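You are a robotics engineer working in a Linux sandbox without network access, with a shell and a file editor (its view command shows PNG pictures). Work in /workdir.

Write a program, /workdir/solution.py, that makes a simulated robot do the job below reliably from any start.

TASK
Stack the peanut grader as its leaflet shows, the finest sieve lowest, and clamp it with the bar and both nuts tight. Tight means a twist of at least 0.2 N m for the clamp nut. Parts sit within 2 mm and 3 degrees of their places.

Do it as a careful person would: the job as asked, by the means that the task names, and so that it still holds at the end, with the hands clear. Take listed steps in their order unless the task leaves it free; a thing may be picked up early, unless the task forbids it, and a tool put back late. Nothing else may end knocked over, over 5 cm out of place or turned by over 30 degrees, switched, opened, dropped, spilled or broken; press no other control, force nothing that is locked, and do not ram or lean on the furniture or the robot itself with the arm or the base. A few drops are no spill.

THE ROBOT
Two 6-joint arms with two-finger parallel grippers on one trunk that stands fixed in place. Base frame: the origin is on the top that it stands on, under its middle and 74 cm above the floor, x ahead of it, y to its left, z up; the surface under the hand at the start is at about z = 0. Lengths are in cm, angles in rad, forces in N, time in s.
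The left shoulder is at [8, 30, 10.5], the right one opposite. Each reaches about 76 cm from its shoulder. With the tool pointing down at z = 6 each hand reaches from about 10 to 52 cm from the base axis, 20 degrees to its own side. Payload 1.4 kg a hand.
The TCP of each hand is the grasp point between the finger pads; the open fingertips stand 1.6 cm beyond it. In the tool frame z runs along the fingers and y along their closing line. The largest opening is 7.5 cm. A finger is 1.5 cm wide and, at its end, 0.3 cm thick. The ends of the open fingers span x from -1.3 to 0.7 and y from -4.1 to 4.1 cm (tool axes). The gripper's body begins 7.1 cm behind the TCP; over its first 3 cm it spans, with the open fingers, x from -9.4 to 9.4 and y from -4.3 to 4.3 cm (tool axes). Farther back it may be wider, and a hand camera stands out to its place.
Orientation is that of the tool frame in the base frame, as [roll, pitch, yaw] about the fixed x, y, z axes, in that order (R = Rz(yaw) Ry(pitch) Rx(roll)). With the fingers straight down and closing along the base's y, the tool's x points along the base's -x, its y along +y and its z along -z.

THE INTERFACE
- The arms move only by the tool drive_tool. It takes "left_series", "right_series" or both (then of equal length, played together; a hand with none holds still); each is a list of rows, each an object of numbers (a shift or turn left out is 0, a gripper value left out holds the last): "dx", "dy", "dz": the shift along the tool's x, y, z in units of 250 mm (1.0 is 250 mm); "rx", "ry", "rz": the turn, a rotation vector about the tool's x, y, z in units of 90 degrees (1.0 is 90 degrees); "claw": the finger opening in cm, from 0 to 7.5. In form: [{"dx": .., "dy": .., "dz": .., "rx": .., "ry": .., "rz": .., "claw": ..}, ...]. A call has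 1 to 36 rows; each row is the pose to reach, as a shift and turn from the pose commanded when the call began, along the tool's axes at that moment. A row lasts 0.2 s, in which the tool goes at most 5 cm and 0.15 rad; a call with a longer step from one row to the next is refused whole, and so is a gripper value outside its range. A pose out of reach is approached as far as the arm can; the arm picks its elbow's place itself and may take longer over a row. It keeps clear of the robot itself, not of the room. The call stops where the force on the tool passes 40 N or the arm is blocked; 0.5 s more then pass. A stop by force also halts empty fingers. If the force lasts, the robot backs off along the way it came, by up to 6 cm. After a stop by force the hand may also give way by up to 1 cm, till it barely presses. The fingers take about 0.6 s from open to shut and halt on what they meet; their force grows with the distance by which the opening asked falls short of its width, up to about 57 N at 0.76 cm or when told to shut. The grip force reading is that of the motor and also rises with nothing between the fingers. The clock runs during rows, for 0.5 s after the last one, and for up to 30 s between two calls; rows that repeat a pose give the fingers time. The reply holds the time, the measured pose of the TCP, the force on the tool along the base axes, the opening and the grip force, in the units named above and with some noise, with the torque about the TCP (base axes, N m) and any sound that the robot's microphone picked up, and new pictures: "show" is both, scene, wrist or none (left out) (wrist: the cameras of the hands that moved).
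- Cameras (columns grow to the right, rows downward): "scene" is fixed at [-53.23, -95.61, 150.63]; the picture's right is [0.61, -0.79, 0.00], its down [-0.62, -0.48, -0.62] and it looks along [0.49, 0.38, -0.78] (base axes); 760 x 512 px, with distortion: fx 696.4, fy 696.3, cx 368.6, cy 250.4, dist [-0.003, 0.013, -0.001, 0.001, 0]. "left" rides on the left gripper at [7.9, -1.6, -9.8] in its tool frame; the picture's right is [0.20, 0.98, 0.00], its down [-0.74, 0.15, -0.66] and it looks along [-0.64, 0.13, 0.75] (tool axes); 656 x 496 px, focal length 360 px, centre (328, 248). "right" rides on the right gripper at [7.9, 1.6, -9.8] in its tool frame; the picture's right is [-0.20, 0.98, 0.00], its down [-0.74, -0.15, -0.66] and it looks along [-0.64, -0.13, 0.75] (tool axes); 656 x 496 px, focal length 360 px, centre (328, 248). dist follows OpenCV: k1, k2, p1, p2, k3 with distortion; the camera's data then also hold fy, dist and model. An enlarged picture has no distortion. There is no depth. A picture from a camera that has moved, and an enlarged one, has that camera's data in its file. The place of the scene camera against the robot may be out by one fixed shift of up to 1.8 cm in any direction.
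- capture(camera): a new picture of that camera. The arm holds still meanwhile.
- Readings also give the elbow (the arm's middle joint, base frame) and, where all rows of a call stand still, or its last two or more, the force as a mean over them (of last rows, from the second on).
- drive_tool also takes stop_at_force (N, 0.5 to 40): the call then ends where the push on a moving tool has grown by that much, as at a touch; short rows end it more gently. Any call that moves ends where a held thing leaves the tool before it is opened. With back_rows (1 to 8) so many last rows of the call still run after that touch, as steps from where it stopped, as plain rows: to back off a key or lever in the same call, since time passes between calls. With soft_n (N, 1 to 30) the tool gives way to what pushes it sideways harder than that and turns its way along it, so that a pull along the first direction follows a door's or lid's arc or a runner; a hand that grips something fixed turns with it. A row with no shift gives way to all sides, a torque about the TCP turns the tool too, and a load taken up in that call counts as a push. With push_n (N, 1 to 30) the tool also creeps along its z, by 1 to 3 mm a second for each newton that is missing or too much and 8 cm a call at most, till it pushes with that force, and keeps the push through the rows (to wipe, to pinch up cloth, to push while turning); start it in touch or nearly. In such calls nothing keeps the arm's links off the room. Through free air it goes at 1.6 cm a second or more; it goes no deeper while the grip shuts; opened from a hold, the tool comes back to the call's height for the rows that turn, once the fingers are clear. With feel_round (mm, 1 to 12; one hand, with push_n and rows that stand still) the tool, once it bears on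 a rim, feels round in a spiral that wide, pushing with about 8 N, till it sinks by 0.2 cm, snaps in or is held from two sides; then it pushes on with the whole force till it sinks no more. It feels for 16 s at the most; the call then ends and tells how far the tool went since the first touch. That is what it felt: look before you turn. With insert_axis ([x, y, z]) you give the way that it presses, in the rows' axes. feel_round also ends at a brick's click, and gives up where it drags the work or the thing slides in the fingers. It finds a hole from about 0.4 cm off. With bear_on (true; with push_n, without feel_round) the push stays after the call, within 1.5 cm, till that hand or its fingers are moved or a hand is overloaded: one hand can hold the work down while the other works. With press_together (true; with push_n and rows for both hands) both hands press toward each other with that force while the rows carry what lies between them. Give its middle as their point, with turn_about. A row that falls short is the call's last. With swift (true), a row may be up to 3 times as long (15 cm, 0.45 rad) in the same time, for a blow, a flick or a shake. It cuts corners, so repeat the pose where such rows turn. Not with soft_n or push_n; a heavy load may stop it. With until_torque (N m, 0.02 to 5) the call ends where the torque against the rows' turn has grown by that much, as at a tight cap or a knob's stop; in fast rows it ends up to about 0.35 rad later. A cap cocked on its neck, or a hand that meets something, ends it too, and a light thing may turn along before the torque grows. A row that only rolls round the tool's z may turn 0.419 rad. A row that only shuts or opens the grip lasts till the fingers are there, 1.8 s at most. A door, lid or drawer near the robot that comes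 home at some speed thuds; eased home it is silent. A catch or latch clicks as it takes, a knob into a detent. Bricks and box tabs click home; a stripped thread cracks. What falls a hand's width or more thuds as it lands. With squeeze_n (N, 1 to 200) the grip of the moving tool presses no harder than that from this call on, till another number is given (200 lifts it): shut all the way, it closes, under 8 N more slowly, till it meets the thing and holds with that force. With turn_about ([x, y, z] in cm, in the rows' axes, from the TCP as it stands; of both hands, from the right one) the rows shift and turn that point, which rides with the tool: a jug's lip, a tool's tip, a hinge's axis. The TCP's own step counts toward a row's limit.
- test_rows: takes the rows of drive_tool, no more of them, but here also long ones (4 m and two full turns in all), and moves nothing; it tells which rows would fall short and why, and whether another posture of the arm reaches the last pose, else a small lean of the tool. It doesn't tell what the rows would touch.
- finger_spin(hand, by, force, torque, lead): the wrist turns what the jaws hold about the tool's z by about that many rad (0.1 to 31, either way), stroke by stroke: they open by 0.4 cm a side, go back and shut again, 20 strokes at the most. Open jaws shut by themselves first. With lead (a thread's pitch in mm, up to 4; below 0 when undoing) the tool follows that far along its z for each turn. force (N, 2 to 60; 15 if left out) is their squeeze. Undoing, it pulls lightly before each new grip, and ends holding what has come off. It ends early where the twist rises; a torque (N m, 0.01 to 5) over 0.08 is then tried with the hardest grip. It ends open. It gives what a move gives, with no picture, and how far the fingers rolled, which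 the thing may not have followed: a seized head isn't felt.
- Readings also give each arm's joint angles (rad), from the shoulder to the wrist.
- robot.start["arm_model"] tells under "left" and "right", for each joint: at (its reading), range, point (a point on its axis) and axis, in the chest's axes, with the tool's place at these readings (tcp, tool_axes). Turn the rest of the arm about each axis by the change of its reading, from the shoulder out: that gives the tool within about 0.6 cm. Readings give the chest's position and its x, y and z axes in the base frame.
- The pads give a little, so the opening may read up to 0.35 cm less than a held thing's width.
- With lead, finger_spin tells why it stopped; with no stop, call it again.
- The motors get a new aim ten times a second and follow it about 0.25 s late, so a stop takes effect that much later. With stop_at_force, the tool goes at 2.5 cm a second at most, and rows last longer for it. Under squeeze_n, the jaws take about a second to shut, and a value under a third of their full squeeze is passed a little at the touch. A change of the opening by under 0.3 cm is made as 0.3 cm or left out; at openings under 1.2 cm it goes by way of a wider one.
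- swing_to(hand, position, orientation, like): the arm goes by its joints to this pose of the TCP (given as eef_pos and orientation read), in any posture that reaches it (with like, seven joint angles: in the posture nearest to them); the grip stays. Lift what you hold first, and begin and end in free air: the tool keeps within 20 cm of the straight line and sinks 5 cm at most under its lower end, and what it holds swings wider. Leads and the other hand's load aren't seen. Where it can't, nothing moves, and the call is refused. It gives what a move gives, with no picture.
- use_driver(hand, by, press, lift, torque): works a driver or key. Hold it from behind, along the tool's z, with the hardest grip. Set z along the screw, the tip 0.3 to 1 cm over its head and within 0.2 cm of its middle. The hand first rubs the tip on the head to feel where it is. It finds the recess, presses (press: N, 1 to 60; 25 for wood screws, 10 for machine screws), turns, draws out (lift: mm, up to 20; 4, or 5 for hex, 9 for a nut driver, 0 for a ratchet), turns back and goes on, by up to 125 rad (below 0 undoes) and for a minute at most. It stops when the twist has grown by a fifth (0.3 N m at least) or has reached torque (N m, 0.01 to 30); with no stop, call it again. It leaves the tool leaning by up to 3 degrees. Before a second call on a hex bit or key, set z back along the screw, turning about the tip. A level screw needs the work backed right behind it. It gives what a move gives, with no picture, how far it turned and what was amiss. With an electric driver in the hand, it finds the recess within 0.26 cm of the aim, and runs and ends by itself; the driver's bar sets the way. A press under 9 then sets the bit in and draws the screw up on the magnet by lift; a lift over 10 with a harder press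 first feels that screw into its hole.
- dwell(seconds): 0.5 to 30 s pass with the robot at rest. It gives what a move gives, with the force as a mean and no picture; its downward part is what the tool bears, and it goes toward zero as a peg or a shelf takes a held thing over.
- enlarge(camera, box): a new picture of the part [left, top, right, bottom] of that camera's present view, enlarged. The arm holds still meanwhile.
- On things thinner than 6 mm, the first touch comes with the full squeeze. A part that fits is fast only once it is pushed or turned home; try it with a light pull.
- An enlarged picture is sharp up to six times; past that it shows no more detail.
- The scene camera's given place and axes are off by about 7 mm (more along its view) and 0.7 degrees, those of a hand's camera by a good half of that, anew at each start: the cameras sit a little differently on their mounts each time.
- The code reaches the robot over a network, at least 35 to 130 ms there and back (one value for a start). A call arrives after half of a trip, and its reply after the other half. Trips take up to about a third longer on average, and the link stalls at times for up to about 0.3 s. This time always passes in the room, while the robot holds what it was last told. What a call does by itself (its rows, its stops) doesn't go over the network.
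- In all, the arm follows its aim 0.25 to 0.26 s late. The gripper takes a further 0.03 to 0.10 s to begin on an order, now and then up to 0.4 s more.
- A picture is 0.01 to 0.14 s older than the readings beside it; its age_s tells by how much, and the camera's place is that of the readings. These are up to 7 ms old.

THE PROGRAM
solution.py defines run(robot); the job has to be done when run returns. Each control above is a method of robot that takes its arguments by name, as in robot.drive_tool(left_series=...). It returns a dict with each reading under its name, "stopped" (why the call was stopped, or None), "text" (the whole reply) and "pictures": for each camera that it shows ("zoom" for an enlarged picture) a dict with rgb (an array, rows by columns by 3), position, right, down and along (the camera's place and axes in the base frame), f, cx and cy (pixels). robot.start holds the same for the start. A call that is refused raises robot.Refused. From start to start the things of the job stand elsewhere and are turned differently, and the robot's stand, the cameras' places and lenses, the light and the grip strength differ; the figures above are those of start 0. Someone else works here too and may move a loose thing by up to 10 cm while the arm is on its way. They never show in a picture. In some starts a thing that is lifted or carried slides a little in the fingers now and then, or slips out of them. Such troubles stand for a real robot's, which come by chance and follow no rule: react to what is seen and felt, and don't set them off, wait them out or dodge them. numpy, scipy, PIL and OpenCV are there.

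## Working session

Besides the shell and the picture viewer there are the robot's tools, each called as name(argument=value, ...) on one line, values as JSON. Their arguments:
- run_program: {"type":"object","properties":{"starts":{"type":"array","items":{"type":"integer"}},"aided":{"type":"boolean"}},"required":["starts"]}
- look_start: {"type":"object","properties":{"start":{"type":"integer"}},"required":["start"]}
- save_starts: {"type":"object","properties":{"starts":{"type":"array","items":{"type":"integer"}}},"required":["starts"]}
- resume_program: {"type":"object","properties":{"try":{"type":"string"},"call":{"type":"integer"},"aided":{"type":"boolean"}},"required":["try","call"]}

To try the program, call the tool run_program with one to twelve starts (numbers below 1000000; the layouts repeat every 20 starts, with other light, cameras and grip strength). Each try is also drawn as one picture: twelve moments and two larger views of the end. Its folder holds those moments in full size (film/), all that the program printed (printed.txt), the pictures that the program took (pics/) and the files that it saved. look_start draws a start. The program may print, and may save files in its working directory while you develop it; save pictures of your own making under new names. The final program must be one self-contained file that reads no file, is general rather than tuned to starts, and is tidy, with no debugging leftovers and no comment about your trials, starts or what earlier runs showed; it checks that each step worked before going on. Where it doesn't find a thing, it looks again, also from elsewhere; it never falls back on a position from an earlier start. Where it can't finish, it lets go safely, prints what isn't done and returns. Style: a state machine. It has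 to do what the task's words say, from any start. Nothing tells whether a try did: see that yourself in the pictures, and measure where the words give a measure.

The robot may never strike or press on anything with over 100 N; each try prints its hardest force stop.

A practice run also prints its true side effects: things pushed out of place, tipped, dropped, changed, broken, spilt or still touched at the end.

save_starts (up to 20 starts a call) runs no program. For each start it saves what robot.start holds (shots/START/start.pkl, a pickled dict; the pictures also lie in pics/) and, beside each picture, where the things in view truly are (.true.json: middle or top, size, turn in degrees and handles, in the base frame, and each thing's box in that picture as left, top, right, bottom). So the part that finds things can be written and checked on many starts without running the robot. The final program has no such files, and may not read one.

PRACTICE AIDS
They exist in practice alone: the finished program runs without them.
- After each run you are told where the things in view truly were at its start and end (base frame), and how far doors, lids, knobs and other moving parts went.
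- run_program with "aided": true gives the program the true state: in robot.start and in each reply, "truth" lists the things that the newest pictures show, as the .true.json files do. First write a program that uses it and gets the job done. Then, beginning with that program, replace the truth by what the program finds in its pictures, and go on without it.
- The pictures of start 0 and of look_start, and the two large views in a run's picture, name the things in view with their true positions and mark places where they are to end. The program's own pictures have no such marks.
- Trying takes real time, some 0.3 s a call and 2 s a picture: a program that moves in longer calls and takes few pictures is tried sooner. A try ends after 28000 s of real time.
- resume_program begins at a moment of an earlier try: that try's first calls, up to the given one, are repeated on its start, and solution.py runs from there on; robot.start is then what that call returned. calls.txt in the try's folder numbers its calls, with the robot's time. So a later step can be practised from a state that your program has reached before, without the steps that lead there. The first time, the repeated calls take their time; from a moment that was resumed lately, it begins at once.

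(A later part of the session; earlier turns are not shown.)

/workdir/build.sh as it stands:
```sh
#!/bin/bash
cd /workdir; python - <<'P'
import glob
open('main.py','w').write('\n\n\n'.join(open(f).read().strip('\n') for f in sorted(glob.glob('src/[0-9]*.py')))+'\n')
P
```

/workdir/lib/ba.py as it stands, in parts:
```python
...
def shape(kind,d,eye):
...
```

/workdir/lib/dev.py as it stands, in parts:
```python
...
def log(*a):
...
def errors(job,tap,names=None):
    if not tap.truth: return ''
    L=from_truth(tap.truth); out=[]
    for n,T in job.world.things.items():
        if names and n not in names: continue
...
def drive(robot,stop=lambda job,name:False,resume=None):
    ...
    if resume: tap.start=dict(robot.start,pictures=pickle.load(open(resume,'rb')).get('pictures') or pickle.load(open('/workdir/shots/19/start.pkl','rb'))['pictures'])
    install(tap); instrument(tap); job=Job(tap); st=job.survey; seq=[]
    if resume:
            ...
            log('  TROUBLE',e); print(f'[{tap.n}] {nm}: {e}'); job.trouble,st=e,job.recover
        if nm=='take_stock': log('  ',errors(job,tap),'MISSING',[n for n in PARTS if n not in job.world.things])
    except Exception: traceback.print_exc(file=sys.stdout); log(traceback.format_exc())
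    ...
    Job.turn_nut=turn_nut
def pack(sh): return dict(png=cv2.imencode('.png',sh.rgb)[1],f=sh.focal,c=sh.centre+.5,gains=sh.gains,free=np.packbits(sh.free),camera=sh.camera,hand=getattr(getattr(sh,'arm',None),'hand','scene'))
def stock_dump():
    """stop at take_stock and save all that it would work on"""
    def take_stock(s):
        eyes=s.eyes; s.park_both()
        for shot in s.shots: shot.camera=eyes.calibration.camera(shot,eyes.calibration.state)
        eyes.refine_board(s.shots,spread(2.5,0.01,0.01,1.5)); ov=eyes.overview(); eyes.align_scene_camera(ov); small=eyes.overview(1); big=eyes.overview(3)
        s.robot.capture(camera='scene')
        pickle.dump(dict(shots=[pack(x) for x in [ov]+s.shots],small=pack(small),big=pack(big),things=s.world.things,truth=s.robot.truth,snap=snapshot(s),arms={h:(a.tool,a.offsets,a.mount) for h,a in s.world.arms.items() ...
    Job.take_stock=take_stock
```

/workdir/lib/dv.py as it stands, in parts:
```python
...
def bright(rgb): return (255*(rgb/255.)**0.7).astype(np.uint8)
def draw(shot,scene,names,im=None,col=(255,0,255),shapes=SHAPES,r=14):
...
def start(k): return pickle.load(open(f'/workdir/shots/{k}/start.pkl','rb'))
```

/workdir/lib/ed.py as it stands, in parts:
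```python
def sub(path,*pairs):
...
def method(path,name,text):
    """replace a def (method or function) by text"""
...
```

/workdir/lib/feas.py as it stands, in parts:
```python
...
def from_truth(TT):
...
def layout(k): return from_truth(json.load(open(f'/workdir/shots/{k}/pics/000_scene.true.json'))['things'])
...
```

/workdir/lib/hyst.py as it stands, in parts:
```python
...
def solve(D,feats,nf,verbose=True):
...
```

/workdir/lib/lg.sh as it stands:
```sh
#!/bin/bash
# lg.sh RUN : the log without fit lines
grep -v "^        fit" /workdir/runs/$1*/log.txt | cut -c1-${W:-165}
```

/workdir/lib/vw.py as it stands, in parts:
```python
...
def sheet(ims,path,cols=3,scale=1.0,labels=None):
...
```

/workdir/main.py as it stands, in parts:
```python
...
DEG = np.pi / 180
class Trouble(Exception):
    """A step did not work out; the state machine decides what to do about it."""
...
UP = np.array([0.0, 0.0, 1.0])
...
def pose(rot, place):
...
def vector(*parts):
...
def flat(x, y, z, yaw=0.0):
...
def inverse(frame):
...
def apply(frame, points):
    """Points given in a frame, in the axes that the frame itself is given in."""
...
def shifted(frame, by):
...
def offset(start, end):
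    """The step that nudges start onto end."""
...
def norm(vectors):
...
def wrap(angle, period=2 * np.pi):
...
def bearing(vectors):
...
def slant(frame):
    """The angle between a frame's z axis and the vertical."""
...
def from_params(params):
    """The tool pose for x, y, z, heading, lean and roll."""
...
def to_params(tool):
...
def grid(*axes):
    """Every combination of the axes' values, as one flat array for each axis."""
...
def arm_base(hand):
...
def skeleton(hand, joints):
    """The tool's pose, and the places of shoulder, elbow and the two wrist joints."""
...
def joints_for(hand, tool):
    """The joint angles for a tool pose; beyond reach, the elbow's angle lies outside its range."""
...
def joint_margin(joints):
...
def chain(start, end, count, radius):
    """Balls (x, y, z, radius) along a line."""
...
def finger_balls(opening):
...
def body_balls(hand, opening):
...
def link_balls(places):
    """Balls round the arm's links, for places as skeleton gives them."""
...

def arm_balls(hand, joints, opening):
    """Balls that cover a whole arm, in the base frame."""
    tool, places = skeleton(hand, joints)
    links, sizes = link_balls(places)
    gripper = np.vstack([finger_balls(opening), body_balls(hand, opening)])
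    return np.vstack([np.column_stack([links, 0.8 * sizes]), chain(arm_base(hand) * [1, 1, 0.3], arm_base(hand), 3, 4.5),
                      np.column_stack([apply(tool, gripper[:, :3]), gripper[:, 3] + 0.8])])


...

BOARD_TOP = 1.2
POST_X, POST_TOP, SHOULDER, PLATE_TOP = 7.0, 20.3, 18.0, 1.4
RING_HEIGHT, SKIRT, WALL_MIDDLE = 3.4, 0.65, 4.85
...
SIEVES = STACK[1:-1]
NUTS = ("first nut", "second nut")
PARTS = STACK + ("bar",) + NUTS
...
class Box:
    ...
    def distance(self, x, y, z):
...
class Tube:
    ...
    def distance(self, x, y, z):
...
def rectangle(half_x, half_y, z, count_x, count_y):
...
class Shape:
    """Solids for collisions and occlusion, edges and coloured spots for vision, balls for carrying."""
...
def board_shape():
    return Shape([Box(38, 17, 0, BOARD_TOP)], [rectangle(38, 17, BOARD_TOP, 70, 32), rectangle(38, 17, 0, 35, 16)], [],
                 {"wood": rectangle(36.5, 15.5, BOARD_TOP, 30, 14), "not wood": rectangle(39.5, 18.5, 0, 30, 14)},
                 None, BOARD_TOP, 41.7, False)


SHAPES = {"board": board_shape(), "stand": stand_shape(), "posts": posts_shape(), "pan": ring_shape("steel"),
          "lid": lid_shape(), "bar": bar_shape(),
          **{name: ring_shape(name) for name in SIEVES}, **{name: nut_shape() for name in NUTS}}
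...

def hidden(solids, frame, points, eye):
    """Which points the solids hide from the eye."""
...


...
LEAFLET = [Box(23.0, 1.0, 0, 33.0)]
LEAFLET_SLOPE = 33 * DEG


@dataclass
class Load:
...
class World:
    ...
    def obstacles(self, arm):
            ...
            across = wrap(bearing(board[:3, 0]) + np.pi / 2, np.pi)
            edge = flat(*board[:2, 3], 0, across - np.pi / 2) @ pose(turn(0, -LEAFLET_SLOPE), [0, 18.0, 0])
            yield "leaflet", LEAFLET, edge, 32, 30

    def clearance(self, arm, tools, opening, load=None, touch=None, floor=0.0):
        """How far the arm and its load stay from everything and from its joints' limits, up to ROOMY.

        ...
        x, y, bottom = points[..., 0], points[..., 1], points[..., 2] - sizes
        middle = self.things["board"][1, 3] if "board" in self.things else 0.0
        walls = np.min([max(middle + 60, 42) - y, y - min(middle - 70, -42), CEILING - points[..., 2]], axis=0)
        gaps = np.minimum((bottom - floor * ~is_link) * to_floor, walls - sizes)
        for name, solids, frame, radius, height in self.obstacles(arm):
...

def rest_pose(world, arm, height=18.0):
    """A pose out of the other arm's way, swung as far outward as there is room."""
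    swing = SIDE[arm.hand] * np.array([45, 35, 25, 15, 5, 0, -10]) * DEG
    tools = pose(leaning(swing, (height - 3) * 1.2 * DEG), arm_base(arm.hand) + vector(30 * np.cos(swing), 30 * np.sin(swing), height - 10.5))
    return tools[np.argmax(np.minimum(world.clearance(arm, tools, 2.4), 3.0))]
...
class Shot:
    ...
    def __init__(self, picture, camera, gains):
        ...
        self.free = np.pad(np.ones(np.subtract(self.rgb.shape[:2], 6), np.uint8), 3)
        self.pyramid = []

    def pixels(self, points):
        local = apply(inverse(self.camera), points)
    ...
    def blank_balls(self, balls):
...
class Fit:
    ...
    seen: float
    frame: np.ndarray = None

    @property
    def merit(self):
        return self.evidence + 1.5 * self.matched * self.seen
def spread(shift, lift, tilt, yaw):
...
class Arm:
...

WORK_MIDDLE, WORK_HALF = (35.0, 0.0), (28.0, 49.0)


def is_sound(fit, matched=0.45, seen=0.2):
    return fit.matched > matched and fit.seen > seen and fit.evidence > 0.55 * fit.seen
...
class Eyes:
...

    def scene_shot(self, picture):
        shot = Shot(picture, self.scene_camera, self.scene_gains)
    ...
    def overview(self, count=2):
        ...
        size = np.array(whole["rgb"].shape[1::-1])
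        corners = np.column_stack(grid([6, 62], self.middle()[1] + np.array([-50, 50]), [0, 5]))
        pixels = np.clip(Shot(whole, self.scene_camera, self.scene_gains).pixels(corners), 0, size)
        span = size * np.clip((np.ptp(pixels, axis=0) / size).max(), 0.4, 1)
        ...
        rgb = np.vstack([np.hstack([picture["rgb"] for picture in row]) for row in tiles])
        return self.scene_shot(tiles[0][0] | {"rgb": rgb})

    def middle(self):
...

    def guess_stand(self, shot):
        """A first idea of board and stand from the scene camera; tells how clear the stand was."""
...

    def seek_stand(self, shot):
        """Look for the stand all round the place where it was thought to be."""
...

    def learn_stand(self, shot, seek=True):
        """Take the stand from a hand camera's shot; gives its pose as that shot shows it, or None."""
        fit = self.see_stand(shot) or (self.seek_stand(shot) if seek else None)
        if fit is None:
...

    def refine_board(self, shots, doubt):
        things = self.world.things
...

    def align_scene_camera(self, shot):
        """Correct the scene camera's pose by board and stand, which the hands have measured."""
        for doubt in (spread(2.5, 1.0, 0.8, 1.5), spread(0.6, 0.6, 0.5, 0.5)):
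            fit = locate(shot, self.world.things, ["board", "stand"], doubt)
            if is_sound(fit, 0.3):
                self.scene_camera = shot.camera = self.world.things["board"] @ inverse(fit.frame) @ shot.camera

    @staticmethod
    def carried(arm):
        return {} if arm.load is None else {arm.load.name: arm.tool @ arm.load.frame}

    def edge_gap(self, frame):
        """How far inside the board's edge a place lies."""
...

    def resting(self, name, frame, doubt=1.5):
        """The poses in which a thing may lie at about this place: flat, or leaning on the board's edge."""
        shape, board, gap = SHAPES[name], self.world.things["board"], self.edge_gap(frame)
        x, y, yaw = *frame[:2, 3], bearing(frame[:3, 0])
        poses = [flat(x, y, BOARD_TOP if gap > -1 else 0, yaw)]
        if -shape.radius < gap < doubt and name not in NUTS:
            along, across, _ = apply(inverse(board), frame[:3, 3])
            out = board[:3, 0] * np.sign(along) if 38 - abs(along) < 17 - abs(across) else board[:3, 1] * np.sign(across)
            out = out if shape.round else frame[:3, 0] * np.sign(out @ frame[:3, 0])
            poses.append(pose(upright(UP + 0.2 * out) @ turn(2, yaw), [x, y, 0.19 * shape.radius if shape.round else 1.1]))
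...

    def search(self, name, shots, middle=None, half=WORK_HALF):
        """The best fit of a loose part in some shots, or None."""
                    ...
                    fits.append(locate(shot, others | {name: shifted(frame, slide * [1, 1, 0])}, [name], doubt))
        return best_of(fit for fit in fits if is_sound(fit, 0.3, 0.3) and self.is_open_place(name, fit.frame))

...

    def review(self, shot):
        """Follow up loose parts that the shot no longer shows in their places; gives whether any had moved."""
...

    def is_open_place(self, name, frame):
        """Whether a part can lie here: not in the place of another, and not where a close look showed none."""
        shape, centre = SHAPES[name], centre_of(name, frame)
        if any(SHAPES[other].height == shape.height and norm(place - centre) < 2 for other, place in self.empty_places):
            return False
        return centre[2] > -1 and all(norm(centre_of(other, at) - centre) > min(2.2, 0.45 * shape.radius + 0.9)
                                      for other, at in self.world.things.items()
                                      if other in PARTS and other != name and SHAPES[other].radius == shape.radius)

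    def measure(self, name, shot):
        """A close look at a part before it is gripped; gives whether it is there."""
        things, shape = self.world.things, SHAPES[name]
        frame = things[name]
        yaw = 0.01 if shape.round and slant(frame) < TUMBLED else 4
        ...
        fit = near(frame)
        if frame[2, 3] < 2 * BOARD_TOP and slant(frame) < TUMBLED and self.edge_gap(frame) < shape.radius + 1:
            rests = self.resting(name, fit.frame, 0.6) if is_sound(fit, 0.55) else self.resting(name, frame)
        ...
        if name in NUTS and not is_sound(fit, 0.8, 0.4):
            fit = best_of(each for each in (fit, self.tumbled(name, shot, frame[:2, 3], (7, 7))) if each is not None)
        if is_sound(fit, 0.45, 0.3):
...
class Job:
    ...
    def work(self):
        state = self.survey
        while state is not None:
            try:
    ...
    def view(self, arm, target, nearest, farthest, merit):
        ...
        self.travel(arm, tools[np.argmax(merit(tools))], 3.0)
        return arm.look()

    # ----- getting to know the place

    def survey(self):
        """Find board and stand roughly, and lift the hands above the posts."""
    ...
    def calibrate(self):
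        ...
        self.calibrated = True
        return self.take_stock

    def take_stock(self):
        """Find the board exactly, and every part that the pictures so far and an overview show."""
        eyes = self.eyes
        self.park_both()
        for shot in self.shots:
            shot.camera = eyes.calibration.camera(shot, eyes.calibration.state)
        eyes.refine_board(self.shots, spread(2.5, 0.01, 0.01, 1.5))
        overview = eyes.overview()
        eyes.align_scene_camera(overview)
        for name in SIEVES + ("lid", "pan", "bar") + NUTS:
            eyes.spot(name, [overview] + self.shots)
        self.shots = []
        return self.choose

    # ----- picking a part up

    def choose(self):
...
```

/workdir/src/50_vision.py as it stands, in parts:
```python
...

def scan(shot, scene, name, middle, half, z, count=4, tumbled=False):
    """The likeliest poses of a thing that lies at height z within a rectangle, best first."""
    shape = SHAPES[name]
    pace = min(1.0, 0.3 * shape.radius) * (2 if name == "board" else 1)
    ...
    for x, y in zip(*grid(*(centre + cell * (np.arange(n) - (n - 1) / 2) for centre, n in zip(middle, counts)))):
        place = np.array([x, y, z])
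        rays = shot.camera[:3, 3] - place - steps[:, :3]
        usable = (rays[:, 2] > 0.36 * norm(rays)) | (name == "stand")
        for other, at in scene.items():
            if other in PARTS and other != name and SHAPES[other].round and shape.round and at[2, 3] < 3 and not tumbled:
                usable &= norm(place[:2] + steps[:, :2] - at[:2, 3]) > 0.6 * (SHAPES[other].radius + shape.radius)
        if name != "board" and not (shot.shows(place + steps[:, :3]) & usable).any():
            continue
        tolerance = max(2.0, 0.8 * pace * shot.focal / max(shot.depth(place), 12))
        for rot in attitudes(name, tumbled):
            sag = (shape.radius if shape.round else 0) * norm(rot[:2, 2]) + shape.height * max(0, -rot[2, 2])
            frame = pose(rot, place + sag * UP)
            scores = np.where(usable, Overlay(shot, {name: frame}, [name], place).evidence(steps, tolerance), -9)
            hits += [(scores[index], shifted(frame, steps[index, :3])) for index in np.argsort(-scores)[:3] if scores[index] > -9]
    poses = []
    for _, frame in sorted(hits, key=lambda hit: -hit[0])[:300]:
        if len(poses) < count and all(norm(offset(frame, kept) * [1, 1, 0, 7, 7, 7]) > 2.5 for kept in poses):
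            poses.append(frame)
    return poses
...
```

```bash
cd /workdir; cat lib/ed.py; cp -r src src_bak_028; PYTHONPATH=lib python - <<'P'
from ed import *
# ---- geometry
sub('10_geometry','''def arm_balls(hand, joints, opening):
    """Balls that cover a whole arm, in the base frame."""
    tool, places = skeleton(hand, joints)
    links, sizes = link_balls(places)
    gripper = np.vstack([finger_balls(opening), body_balls(hand, opening)])
    return np.vstack([np.column_stack([links, 0.8 * sizes]), chain(arm_base(hand) * [1, 1, 0.3], arm_base(hand), 3, 4.5),
                      np.column_stack([apply(tool, gripper[:, :3]), gripper[:, 3] + 0.8])])''',
'''def arm_balls(hand, joints, opening):
    """Balls that cover an arm and balls that cover its gripper, in the base frame."""
    tool, places = skeleton(hand, joints)
    links, sizes = link_balls(places)
    gripper = np.vstack([finger_balls(opening), body_balls(hand, opening)])
    return (np.vstack([np.column_stack([links, 0.8 * sizes]), chain(arm_base(hand) * [1, 1, 0.3], arm_base(hand), 3, 4.5)]),
            np.column_stack([apply(tool, gripper[:, :3]), gripper[:, 3] + 0.8]))''')
# ---- shapes
sub('20_shapes','''def hidden(solids''','''def edge_gap(board, points):
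    """How far inside the board's edge the points lie."""
    return (BOARD_HALF - np.abs(apply(inverse(board), points)[..., :2])).min(-1)


def hidden(solids''','BOARD_TOP = 1.2\n','BOARD_TOP, BOARD_HALF = 1.2, np.array([38.0, 17.0])\n',
'''    return Shape([Box(38, 17, 0, BOARD_TOP)], [rectangle(38, 17, BOARD_TOP, 70, 32), rectangle(38, 17, 0, 35, 16)], [],
                 {"wood": rectangle(36.5, 15.5, BOARD_TOP, 30, 14), "not wood": rectangle(39.5, 18.5, 0, 30, 14)},
''','''    return Shape([Box(*BOARD_HALF, 0, BOARD_TOP)],
                 [rectangle(*BOARD_HALF, BOARD_TOP, 70, 32), rectangle(*BOARD_HALF, 0, 35, 16)], [],
                 {"wood": rectangle(*BOARD_HALF - 1.5, BOARD_TOP, 30, 14), "not wood": rectangle(*BOARD_HALF + 1.5, 0, 30, 14)},
''')
# ---- world
sub('30_world','''LEAFLET_SLOPE = 33 * DEG
''','''LEAFLET_SLOPE = 33 * DEG
WORK_MIDDLE, WORK_HALF = np.array([35.0, -7.0]), np.array([28.0, 56.0])
UNKNOWN = [Box(14.0, 70.0, 0, BOARD_TOP + POST_TOP)]
''','''            yield "leaflet", LEAFLET, edge, 32, 30
''','''            yield "leaflet", LEAFLET, edge, 32, 30
        else:
            yield "unknown", UNKNOWN, flat(40, 0, 0), 75, 22
''','''        middle = self.things["board"][1, 3] if "board" in self.things else 0.0
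        walls = np.min([max(middle + 60, 42) - y, y - min(middle - 70, -42), CEILING - points[..., 2]], axis=0)
''','''        middle = self.things["board"][1, 3] if "board" in self.things else np.nan
        walls = np.min([np.fmax(middle + 60, 42) - y, y - np.fmin(middle - 70, -42), CEILING - points[..., 2]], axis=0)
''','[0, 18.0, 0])','[0, BOARD_HALF[1] + 1, 0])')
# ---- plans
sub('40_plans','''def rest_pose(world, arm, height=18.0):
    """A pose out of the other arm's way, swung as far outward as there is room."""
''','''def clarity(shot, points, cameras=None):
    """How well a shot shows each point on the table, from 0 to 1, or would if it were taken from other cameras' poses."""
    cameras = shot.camera if cameras is None else cameras
    rays = cameras[..., None, :3, 3] - points
    shown = shot.shows(apply(shot.camera @ inverse(cameras), points).reshape(-1, 3)).reshape(rays.shape[:-1])
    return shown * ramp(rays[..., 2] / norm(rays), 0.3, 0.75) * np.minimum(1, 0.11 * shot.focal / norm(rays))


def plan_sweep(world, places, shots, count):
    """Arms and tool poses whose pictures add most to what the shots show of some places."""
    options, views = [], []
    for arm in world.arms.values():
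        params = RANDOM.uniform([12, -5, 9, -2.2, -0.4, -0.5], [48, 52, 34, 2.2, 0.9, 0.5], (5000, 6))
        tools = from_params(params * [1, SIDE[arm.hand], 1, 1, 1, 1])
        tools = tools[joint_margin(joints_for(arm.hand, tools)) > 0.1]
        tools = tools[world.clearance(arm, tools, arm.opening) > 3.0]
        options += [(arm, tool) for tool in tools]
        views.append(clarity(arm.shot(arm.robot.start["pictures"][arm.hand]), places, tools @ arm.mount))
    views, chosen = np.vstack(views), []
    cover = sum((clarity(shot, places) for shot in shots), np.zeros(len(places)))
    eyes = np.array([(tool @ arm.mount)[:3, 3] for arm, tool in options])
    while len(chosen) < count and views.any():
        best = (-np.expm1(-2 * views) @ np.exp(-2 * cover)).argmax()
        chosen.append(options[best])
        cover += views[best]
        views[norm(eyes - eyes[best]) < 8] = 0
    return sorted(chosen, key=lambda option: (option[0].hand, to_params(option[1])[3]))


def rest_pose(world, arm):
    """A pose out of the other arm's way, swung as far outward as there is room."""
    height = 18.0 if "board" in world.things else 28.0
''','(height - 3) * 1.2 * DEG','(height - 3) * 1.3 * DEG')
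# ---- vision
sub('50_vision','''def scan(shot, scene, name, middle, half, z, count=4, tumbled=False):
    """The likeliest poses of a thing that lies at height z within a rectangle, best first."""
''','''def scan(shots, scene, name, middle, half, z, count=4, tumbled=False):
    """The likeliest poses of a thing within a rectangle, best first; a part lies z above the board or the table."""
''')
s=open('src/50_vision.py').read()
a=s.index("        place = np.array([x, y, z])\n"); b=s.index("    poses = []\n")
s=s[:a]+'''        place = np.array([x, y, z])
        usable = np.ones(len(steps), bool)
        if name in PARTS:
            steps[:, 2] = BOARD_TOP * (edge_gap(scene["board"], place + steps[:, :3]) > -0.4 * shape.radius)
        for other, at in scene.items():
            if name in PARTS and other != "board" and at[2, 3] < 3 and not tumbled:
                reach = 0.6 * (min(SHAPES[other].radius, 7) * (other != "bar") + shape.radius * shape.round)
                usable &= norm(place[:2] + steps[:, :2] - at[:2, 3]) > reach
        views = [(shot, (clarity(shot, place + steps[:, :3]) > 0.1) | (name not in PARTS)) for shot in shots]
        views = [(shot, shown) for shot, shown in views if (shown & usable).any()]
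        for rot in attitudes(name, tumbled) if views else ():
            sag = (shape.radius if shape.round else 0) * norm(rot[:2, 2]) + shape.height * max(0, -rot[2, 2])
            frame, scores = pose(rot, place + sag * UP), 0
            for shot, shown in views:
                tolerance = max(2.0, 0.8 * pace * shot.focal / max(norm(place - shot.camera[:3, 3]), 12))
                scores += shown * usable * Overlay(shot, {name: frame}, [name], place).evidence(steps, tolerance)
            hits += [(scores[index], shifted(frame, steps[index, :3])) for index in np.argsort(-scores)[:3] if scores[index] > 0]
'''+s[b:]
open('src/50_vision.py','w').write(s)
P
grep -n "own &= shot.depth" src/50_vision.py
```

```text
def sub(path,*pairs):
    p='/workdir/src/'+path+'.py'; s=open(p).read()
    for a,b in zip(pairs[::2],pairs[1::2]):
        assert s.count(a)==1,(path,s.count(a),a[:70]); s=s.replace(a,b)
    open(p,'w').write(s)
def method(path,name,text):
    """replace a def (method or function) by text"""
    import re
    p='/workdir/src/'+path+'.py'; s=open(p).read()
    m=re.search(r'^( *)def '+name+r'\(',s,re.M); assert m,name
    ind=len(m.group(1)); lines=s[m.start():].split('\n'); n=1
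    while n<len(lines) and (not lines[n].strip() or len(lines[n])-len(lines[n].lstrip())>ind): n+=1
    while not lines[n-1].strip(): n-=1
    open(p,'w').write(s[:m.start()]+text.strip('\n')+'\n'+'\n'.join(lines[n:]))
139:        own &= shot.depth(rows[:, :3]) > 2
```

```bash
cd /workdir; PYTHONPATH=lib python - <<'P'
from ed import *
sub('70_eyes','''WORK_MIDDLE, WORK_HALF = (35.0, 0.0), (28.0, 49.0)


def is_sound''','''def is_sound''')
method('70_eyes','scene_shot','''
    def without_robot(self, shot):
        """Blank the arms in a shot; a hand's own gripper is blanked already."""
        for arm in self.world.arms.values():
            links, gripper = arm_balls(arm.hand, arm.joints + arm.offsets, arm.opening)
            shot.blank_balls(links if arm is shot.arm else np.vstack([links, gripper]))
        return shot
''')
sub('50_vision','''        self.pyramid = []
''','''        self.pyramid = []
        self.arm = self.joints = None
''')
sub('70_eyes','''        corners = np.column_stack(grid([6, 62], self.middle()[1] + np.array([-50, 50]), [0, 5]))
''','''        middle, half = self.area()
        corners = np.column_stack(grid(*np.transpose([middle - half, middle + half]), [0, 5]))
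''','''        return self.scene_shot(tiles[0][0] | {"rgb": rgb})
''','''        return self.without_robot(Shot(tiles[0][0] | {"rgb": rgb}, self.scene_camera, self.scene_gains))
''')
method('70_eyes','middle','''
    def area(self):
        """The middle and the half sides of the rectangle in which things may lie."""
        if "board" not in self.world.things:
            return WORK_MIDDLE, WORK_HALF
        return np.array([WORK_MIDDLE[0], self.world.things["board"][1, 3]]), np.array([WORK_HALF[0], 49.0])

    def recall(self, shots):
        """The shots, with their cameras where the calibration now puts them."""
        for shot in shots:
            shot.camera = self.calibration.camera(shot, self.calibration.state)
        return shots
''')
method('70_eyes','guess_stand','''
    def find_stand(self, shots):
        """Find the stand anywhere in the shots, and learn from all that show it."""
        fits = {}
        for shot in shots:
            guesses = scan([shot], {}, "stand", *self.area(), BOARD_TOP, 3)
            fits[shot] = best_of(self.fit_stand(shot, {"stand": guess}) for guess in guesses)
        shots = sorted((shot for shot in shots if fits[shot] is not None), key=lambda shot: -fits[shot].merit)
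        if not shots or not is_sound(fits[shots[0]], 0.55, 0.4):
            raise Trouble("the stand is not in sight")
        frame = fits[shots[0]].frame
        self.world.things["stand"] = flat(*frame[:2, 3], BOARD_TOP, bearing(frame[:3, 0]))
        self.calibration.reset_stand(frame, 5.0, 8 * DEG)
        for shot in shots:
            self.learn_stand(*self.recall([shot]), may_have_moved=False)

    def fit_stand(self, shot, scene):
        """Fit the stand, with what is built on it, from a rough guess."""
        names, fits = list(scene), []
        for doubt in (spread(1.5, 1.2, 2.5, 5), spread(0.7, 0.7, 2, 3)):
            fits.append(locate(shot, scene | self.carried(shot.arm), names, doubt))
            scene = {name: fits[-1].frame @ inverse(scene["stand"]) @ scene[name] for name in names}
        return best_of(fits)
''')
method('70_eyes','seek_stand','''
    def seek_stand(self, shot, may_have_moved):
        """Look for the stand all round the place where it was thought to be."""
        things, calibration = self.world.things, self.calibration
        stand, fits = things["stand"], []
        for guess in [stand] + scan([shot], {}, "stand", stand[:2, 3], (14, 14), BOARD_TOP):
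            guess = flat(*guess[:3, 3], bearing(stand[:3, 0]) + wrap(offset(stand, guess)[5], np.pi))
            fits.append(self.fit_stand(shot, {name: guess @ inverse(stand) @ things[name] for name in ["stand"] + self.world.built}))
        fit = best_of(fits)
        if not is_sound(fit, 0.55):
            return None
        step = offset(stand, fit.frame)
        if step @ np.linalg.solve(calibration.doubt(shot) + fit.covariance, step) > 30:
            if not may_have_moved:
                return None
            calibration.reset_stand(fit.frame, 3.0, 5 * DEG)
        return fit
''')
sub('70_eyes','''    def learn_stand(self, shot, seek=True):''','''    def learn_stand(self, shot, seek=True, may_have_moved=True):''','self.seek_stand(shot) if','self.seek_stand(shot, may_have_moved) if')
method('70_eyes','refine_board','''
    def find_board(self, shots):
        """Find the board under the stand, and fit it in one shot after another."""
        things = self.world.things
        guesses = scan(self.recall(shots), {}, "board", things["stand"][:2, 3], (14, 21), 0.0, 1)
        if not guesses:
            raise Trouble("the board is not in sight")
        things["board"], doubt = guesses[0], spread(1.5, 0.01, 0.01, 1.5)
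        for shot in shots[::-1]:
            fit = locate(shot, things, ["board"], doubt + spread(0.2, 0.15, 0.15, 0.3))
            if is_sound(fit, 0.4, 0.03):
                things["board"], doubt = flat(*fit.frame[:2, 3], 0, bearing(fit.frame[:3, 0])), fit.covariance
''')
method('70_eyes','align_scene_camera','''
    def align_scene_camera(self, shot):
        """Correct the scene camera's pose by board and stand, which the hands have measured; gives whether that worked."""
        for doubt in (spread(1.5, 1.5, 0.9, 0.9), spread(0.6, 0.6, 0.3, 0.3)):
            fit = locate(shot, self.world.things, ["board", "stand"], doubt, shot.camera)
            if is_sound(fit, 0.3):
                self.scene_camera = shot.camera = shot.camera @ inverse(fit.frame) @ shot.camera
        return is_sound(fit, 0.3)
''')
s=open('src/70_eyes.py').read()
a=s.index("    def edge_gap(self"); b=s.index("    def resting(")
s=s[:a]+s[b:]
s=s.replace('''        shape, board, gap = SHAPES[name], self.world.things["board"], self.edge_gap(frame)
''','''        shape, board = SHAPES[name], self.world.things["board"]
        gap = edge_gap(board, frame[:3, 3])
''').replace('''            along, across, _ = apply(inverse(board), frame[:3, 3])
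            out = board[:3, 0] * np.sign(along) if 38 - abs(along) < 17 - abs(across) else board[:3, 1] * np.sign(across)
''','''            within = apply(inverse(board), frame[:3, 3])[:2]
            axis = (BOARD_HALF - np.abs(within)).argmin()
            out = board[:3, axis] * np.sign(within[axis])
''').replace('self.edge_gap(frame) < shape.radius + 1','edge_gap(things["board"], frame[:3, 3]) < shape.radius + 1')
a=s.index("    def search(self"); b=s.index("    def review(")
s=s[:a]+'''    def verify(self, name, frame, shots, doubt):
        """Fit a guess in the shots that show it best; the scores are those of all these shots together."""
        shape, scene = SHAPES[name], self.world.things
        clear = {shot: clarity(shot, apply(frame, shape.balls[:, :3])).mean() for shot in shots}
        views = sorted((shot for shot in shots if clear[shot] > 0.05), key=lambda shot: -clear[shot])[:VIEWS]
        fits = []
        for shot in views[:1] + views:
            pivot = pose(frame[:3, :3], centre_of(name, frame))
            fit = locate(shot, scene | {name: frame}, [name], doubt, pivot)
            fit.frame = fit.frame @ inverse(pivot) @ frame
            if not fits or is_sound(fit) and fit.merit > best_of(fits).merit:
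                frame = fit.frame
            fits.append(fit)
            doubt = np.minimum(doubt, spread(0.2 + 0.04 * shape.radius, 0.3, 4, 4))
        if not fits:
            return Fit(np.zeros(6), doubt, -1.0, 0.0, 0.0, frame)
        best, shares = best_of(fits[1:]), np.array([fit.seen for fit in fits[1:]]) + 1e-6
        matched = np.average([fit.matched for fit in fits[1:]], weights=shares)
        evidence = sum(fit.evidence for fit in fits[1:]) / shares.sum() * shares.max()
        return replace(best, evidence=evidence, matched=matched, seen=shares.max(), views=shares.sum())

    def search(self, name, shots, middle, half, heights=()):
        """The best fit of a loose part in some shots, or None. With heights, it may also lie there in any way."""
        others = {other: frame for other, frame in self.world.things.items() if other != name}
        shape, guesses = SHAPES[name], []
        for guess in scan(shots, others, name, middle, half, 0.0):
            guesses += [(frame, spread(0.2 + 0.1 * shape.radius, 0.2, 1 + 3 * (slant(frame) > 0), 0.01 if shape.round else 4))
                        for frame in self.resting(name, guess)]
        for z in heights:
            guesses += [(frame, spread(0.2 * shape.radius, 0.2 * shape.radius, 10, 10))
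                        for frame in scan(shots, others, name, middle, half, z, 10, tumbled=True)]
        fits = [self.verify(name, frame, shots, doubt) for frame, doubt in guesses]
        self.debug = fits
        return best_of(fit for fit in fits if is_sound(fit, 0.45, 0.3) and self.is_open_place(name, fit.frame))

    def spot(self, name, shots, middle, half, heights=()):
        """Search shots for a loose part and note its place; gives whether it was found."""
        self.world.things.pop(name, None)
        fit = self.search(name, shots, middle, half, heights)
        if fit is not None:
            self.world.things[name] = fit.frame
        return fit is not None

'''+s[b:]
s=s.replace('def is_sound','VIEWS = 3\n\n\ndef is_sound',1).replace('self.tumbled(name, shot, frame[:2, 3], (7, 7))','self.search(name, [shot], frame[:2, 3], (7, 7), [0.0])')
open('src/70_eyes.py','w').write(s)
sub('50_vision','''    frame: np.ndarray = None

''','''    frame: np.ndarray = None
    views: float = 1.0

''')
method('70_eyes','is_open_place','''
    def is_open_place(self, name, frame):
        """Whether a part can lie here: not inside another thing, and not where a close look showed none."""
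        shape, centre = SHAPES[name], centre_of(name, frame)
        if any(SHAPES[other].height == shape.height and norm(place - centre) < 2 for other, place in self.empty_places):
            return False
        for other, at in self.world.things.items():
            alike = SHAPES[other].radius == shape.radius and norm(centre_of(other, at) - centre) < min(2.2, 0.45 * shape.radius + 0.9)
            inside = distance(SHAPES[other].solids, at, np.array([centre, apply(frame, 0.4 * UP)])).min() < -0.25
            if other != name and (alike or inside):
                return False
        return centre[2] > -1
''')
method('80_job','survey','''
    def sweep(self, middle, half, count, shots=()):
        """Pictures of a rectangle from the hands' cameras that make up for what the shots at hand lack."""
        places = vector(*grid(*(np.linspace(centre - reach, centre + reach, 15) for centre, reach in zip(middle, half))), BOARD_TOP)
        self.park_both()
        taken = []
        for arm, tool in plan_sweep(self.world, places, shots, count):
            self.travel(arm, tool, 3.0)
            taken.append(self.eyes.without_robot(arm.look()))
        return taken

    # ----- getting to know the place

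    def lift_hands(self):
        """Raise the hands straight up till they are above the posts; they lean as the wrists' ranges need it."""
        for arm in self.world.arms.values():
            self.eyes.calibrate_mount(arm, self.robot.start["pictures"][arm.hand])
            x, y, z, heading, lean, roll = to_params(arm.tool)
            heights = np.linspace(z, max(z, 28.0), 12)
            arm.open(2.0)
            arm.follow(from_params(vector(x, y, heights, heading, np.maximum(lean, (heights - 13) * 2.5 * DEG), roll)))
        return self.survey

    def survey(self):
        """Look round from above for the stand and the board."""
        self.shots = self.sweep(*self.eyes.area(), 6)
        self.eyes.find_stand(self.shots)
        self.eyes.find_board(self.shots)
        return self.calibrate
''')
s=open('src/80_job.py').read()
s=s.replace('''        return arm.look()

    # ----- getting to know the place

''','''        return self.eyes.without_robot(arm.look())

''').replace('state = self.survey\n','state = self.lift_hands\n')
open('src/80_job.py','w').write(s)
method('80_job','take_stock','''
    def take_stock(self):
        """Find the board exactly, and every part, in the pictures so far and in some that fill their gaps."""
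        eyes = self.eyes
        shots = eyes.recall(self.shots)
        shots += self.sweep(self.world.things["board"][:2, 3] - [4, 0], BOARD_HALF[::-1] + 5, 6, shots)
        self.park_both()
        eyes.find_board(shots)
        overview = eyes.overview()
        if eyes.align_scene_camera(overview):
            shots.append(overview)
        for name in SIEVES + ("lid", "pan", "bar") + NUTS:
            eyes.spot(name, shots, *eyes.area())
        self.shots = []
        return self.choose
''')
P
python - <<'P'
s=open('/workdir/lib/dev.py').read()
a=s.index('def stock_dump')
s=s[:a]+'''def stock_dump():
    """stop after take_stock and save all that it works on"""
    sp=Eyes.spot; keep={}
    def spot(s,name,shots,*a):
        if not keep:
            s.robot.capture(camera='scene'); keep['x']=1
            pickle.dump(dict(shots=[pack(x) for x in shots],small=pack(s.overview(1)),things=dict(s.world.things),truth=s.robot.truth,arms={h:(a.tool,a.offsets,a.mount) for h,a in s.world.arms.items()}),open('stock.pkl','wb'))
        return sp(s,name,shots,*a)
    Eyes.spot=spot
'''
s=s.replace("job=Job(tap); st=job.survey;","job=Job(tap); st=job.lift_hands;").replace("getattr(getattr(sh,'arm',None),'hand','scene')","getattr(sh.arm,'hand','scene')")
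s=s.replace("""        if nm=='take_stock': log('  ',errors(job,tap),'MISSING',[n for n in PARTS if n not in job.world.things])""","""        if nm in('take_stock','survey'): log('  ',errors(job,tap,None if nm=='take_stock' else ['stand','board']),'MISSING',[n for n in PARTS if n not in job.world.things])""")
s=s.replace("""    if not tap.truth: return ''
    L=from_truth(tap.truth); out=[]""","""    if not tap.truth: return ''
    L=from_truth(tap.start['truth'])|from_truth(tap.truth) if not job.world.built else from_truth(tap.truth); out=[]
    L|={k:v for k,v in from_truth(tap.start['truth']).items() if k in NUTS and not job.world.built}""")
open('/workdir/lib/dev.py','w').write(s)
P
./build.sh; cat > solution.py <<'P'
import sys; sys.path.insert(0,'/workdir/lib')
from dev import *
def run(robot): stock_dump(); drive(robot,lambda job,name: name in('choose',) or job.troubles>2)
P
grep -n "tumbled(\|eyes.middle\|\.search(\|\.spot(\|scene_shot" main.py
```

```text
1556:        fit = self.search(name, shots, middle, half, heights)
1569:                new = self.search(name, [shot], things[name][:2, 3], (14, 14))
1603:            fit = best_of(each for each in (fit, self.search(name, [shot], frame[:2, 3], (7, 7), [0.0])) if each is not None)
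1784:            eyes.spot(name, shots, *eyes.area())
1811:        flat_fit = eyes.search(name, [overview])
1815:        fits = [eyes.tumbled(name, overview, (WORK_MIDDLE[0], eyes.middle()[1]), WORK_HALF), flat_fit]
1833:                fit = self.eyes.tumbled(name, shot, place[:2], (21, 21), heights)
1879:            return self.reach if self.eyes.spot(name, [shot], thought[:2, 3], (14, 14)) else self.find
```

run_program(starts=[20,23], aided=true)

```text
start 20: the program ran to its end; ended at 161 s after 61 calls; force stops 0; side effects: none; picture: runs/030_start20/film.png
truly, at the start (base frame, cm): grader stand middle [35.6, -25.7, 11.4], turned -91.0 degrees; catch pan middle [26.8, -42.5, 2.9], turned -91.0 degrees; blue sieve middle [47.1, 1.8, 2.9], turned -96.0 degrees; green sieve middle [42.5, -58.5, 2.9], turned 142.0 degrees; yellow sieve middle [27.4, -8.5, 2.9], turned -91.0 degrees; red sieve middle [30.2, 4.9, 2.9], turned -91.0 degrees; grader lid middle [25.9, -58.3, 2.6], turned 142.0 degrees; clamp bar middle [23.1, -25.5, 1.8], turned -91.0 degrees; clamp nut middle [19.5, 1.8, 1.9], turned 116.0 degrees; clamp nut middle [35.3, -40.9, 1.9], turned -165.0 degrees; peanut grader board middle [35.6, -25.7, 0.6], turned -91.0 degrees; peanut grader leaflet middle [64.2, -30.0, 13.3], turned -90.0 degrees
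truly, at the end (base frame, cm): grader stand middle [35.6, -25.7, 11.4], turned -91.0 degrees; catch pan middle [26.8, -42.5, 2.9], turned -91.0 degrees; blue sieve middle [47.1, 1.8, 2.9], turned -96.0 degrees; green sieve middle [42.5, -58.5, 2.9], turned 142.0 degrees; yellow sieve middle [27.4, -8.5, 2.9], turned -91.0 degrees; red sieve middle [30.2, 4.9, 2.9], turned -91.0 degrees; grader lid middle [25.9, -58.3, 2.6], turned 142.0 degrees; clamp bar middle [23.1, -25.5, 1.8], turned -91.0 degrees; clamp nut middle [19.5, 1.8, 1.9], turned 116.0 degrees; clamp nut middle [35.3, -40.9, 1.9], turned -165.0 degrees; peanut grader board middle [35.6, -25.7, 0.6], turned -91.0 degrees; peanut grader leaflet middle [64.2, -30.0, 13.3], turned -90.0 degrees
END pan [16.95 -8.51 -0.  ] blu [-27.7   11.02  -0.  ] gre [32.67  7.47 -0.  ] yel [-17.05  -8.5   -0.  ] red [-30.5   -5.93  -0.  ] lid [32.76 -9.13  0.  ] bar [  0.02 -12.5    0.  ] fir [-27.21 -16.58  -0.  ] sec [15.2  -0.03 -0.  ]
built 0 tight 0 setbacks {} calls 61 t 147.2 cpu 28

start 23: the program ran to its end; ended at 161 s after 60 calls; force stops 0; side effects: none; picture: runs/030_start23/film.png
truly, at the start (base frame, cm): grader stand middle [40.1, -14.3, 11.4], turned -48.0 degrees; catch pan middle [20.4, -15.1, 2.9], turned -30.0 degrees; blue sieve middle [48.6, 15.0, 2.9], turned -99.0 degrees; green sieve middle [46.6, -49.0, 2.9], turned -52.0 degrees; yellow sieve middle [19.1, 1.1, 2.9], turned 163.0 degrees; red sieve middle [25.5, 16.5, 2.9], turned -166.0 degrees; grader lid middle [27.5, -38.9, 2.6], turned 94.0 degrees; clamp bar middle [15.6, -38.7, 0.6], turned -101.0 degrees; clamp nut middle [37.7, 15.6, 1.9], turned -121.0 degrees; clamp nut middle [38.0, -33.7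, 1.9], turned 49.0 degrees; peanut grader board middle [35.1, -18.0, 0.6], turned -88.0 degrees; peanut grader leaflet middle [64.2, -20.0, 13.3], turned -90.0 degrees
truly, at the end (base frame, cm): grader stand middle [40.1, -14.3, 11.4], turned -48.0 degrees; catch pan middle [20.4, -15.1, 2.9], turned -30.0 degrees; blue sieve middle [48.6, 15.0, 2.9], turned -99.0 degrees; green sieve middle [46.6, -49.0, 2.9], turned -52.0 degrees; yellow sieve middle [19.1, 1.1, 2.9], turned 163.0 degrees; red sieve middle [25.5, 16.5, 2.9], turned -166.0 degrees; grader lid middle [27.5, -38.9, 2.6], turned 94.0 degrees; clamp bar middle [15.6, -38.7, 0.6], turned -101.0 degrees; clamp nut middle [37.7, 15.6, 1.9], turned -121.0 degrees; clamp nut middle [38.0, -33.7, 1.9], turned 49.0 degrees; peanut grader board middle [35.1, -18.0, 0.6], turned -88.0 degrees
END pan [-12.59 -15.18  -0.  ] blu [-16.09  25.92  -0.  ] gre [ 30.14 -18.39  -0.  ] yel [-25.5  -5.3  -0. ] red [-32.66   9.76  -0.  ] lid [  9.85 -25.82   0.  ] bar [  1.74 -34.53  -1.2 ] fir [-23.83  18.22  -0.  ] sec [ 13.01 -14.54  -0.  ]
built 0 tight 0 setbacks {} calls 60 t 147.5 cpu 27
```

```bash
cd /workdir; W=400 lib/lg.sh 030_start20; W=400 lib/lg.sh 030_start23; cat > lib/stock.py <<'P'
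import sys,glob,pickle,time; sys.path.insert(0,'/workdir/lib')
from dv import *
from feas import from_truth,layout
import main
np.set_printoptions(precision=2,suppress=True,linewidth=200)
def unpack(s):
    rgb=cv2.imdecode(s['png'],1); sh=Shot(dict(rgb=rgb,f=s['f'],cx=s['c'][0],cy=s['c'][1]),s['camera'],s['gains'])
    sh.free=np.unpackbits(s['free'])[:rgb.shape[0]*rgb.shape[1]].reshape(rgb.shape[:2]); sh.hand=s['hand']; return sh
def load(run):
    d=sorted(glob.glob(f'/workdir/runs/{run}*'))[-1]; S=pickle.load(open(d+'/stock.pkl','rb')); k=int(d.split('start')[-1])
    e=Eyes.__new__(Eyes); e.world=World(); e.world.things=dict(S['things']); e.empty_places=[]
    L=from_truth(S['truth']); F=layout(k%20)
    if sum(n in L for n in NUTS)<2: L={n:v for n,v in L.items() if n not in NUTS}
    return e,[unpack(s) for s in S['shots']],F|L,S
if __name__=='__main__':
    e,shots,L,S=load(sys.argv[1]); ims=[]
    for sh in shots:
        im=(bright(sh.rgb)*(0.6+0.4*sh.free[...,None])).astype(np.uint8)
        im=draw(sh,L,[n for n in L if n!='board'],im,(255,0,255),SHAPES,8); ims.append(cv2.resize(im,(656,496)))
    sheet(ims,'/workdir/view/a.png',5,0.55,[f'{i} {s.hand}' for i,s in enumerate(shots)])
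P
python lib/stock.py 030_start23
```

```text
lift_hands None [0] t=0 cpu=1 real=0
survey None [6] t=12 cpu=1 real=8
   stand [ 0.89 -0.11 -0.05] board [ 0.82 -0.07  0.  ] MISSING ['pan', 'blue', 'green', 'yellow', 'red', 'lid', 'bar', 'first nut', 'second nut']
calibrate None [21] t=55 cpu=12 real=46
take_stock None [39] t=108 cpu=14 real=81
   stand [ 1.22  0.36 -0.05] board [1.19 0.41 0.  ] blue [1.03 0.52 0.07] green [ 1.67 -0.1  -0.42] yellow [1.13 0.33 0.08] red [ 0.97  0.42 -0.03] lid [1.27 0.07 0.06] pan [1.33 0.28 0.2 ] bar [ 1.16  0.34 -0.08] first nut [ 1.05  0.37 -0.33] second nut [ 1.34  0.52 -0.16] MISSING []
lift_hands None [0] t=0 cpu=1 real=0
survey None [6] t=12 cpu=1 real=7
   stand [ 0.26 -0.12 -0.05] board [0.05 0.08 0.  ] MISSING ['pan', 'blue', 'green', 'yellow', 'red', 'lid', 'bar', 'first nut', 'second nut']
calibrate None [20] t=48 cpu=11 real=41
take_stock None [38] t=102 cpu=13 real=77
   stand [ 0.09 -0.86 -0.05] board [-0.27 -0.61  0.  ] blue [ 1.   -0.95 -0.16] green [-0.86 -1.54 -0.05] yellow [ 0.03 -0.28  0.28] red [ 0.51 -0.41 -0.08] lid [-0.69 -0.45 -0.  ] bar [36.6  29.72  1.  ] first nut [ 0.86 -0.47  0.03] second nut [-0.38 -0.89 -0.14] MISSING ['pan']
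```

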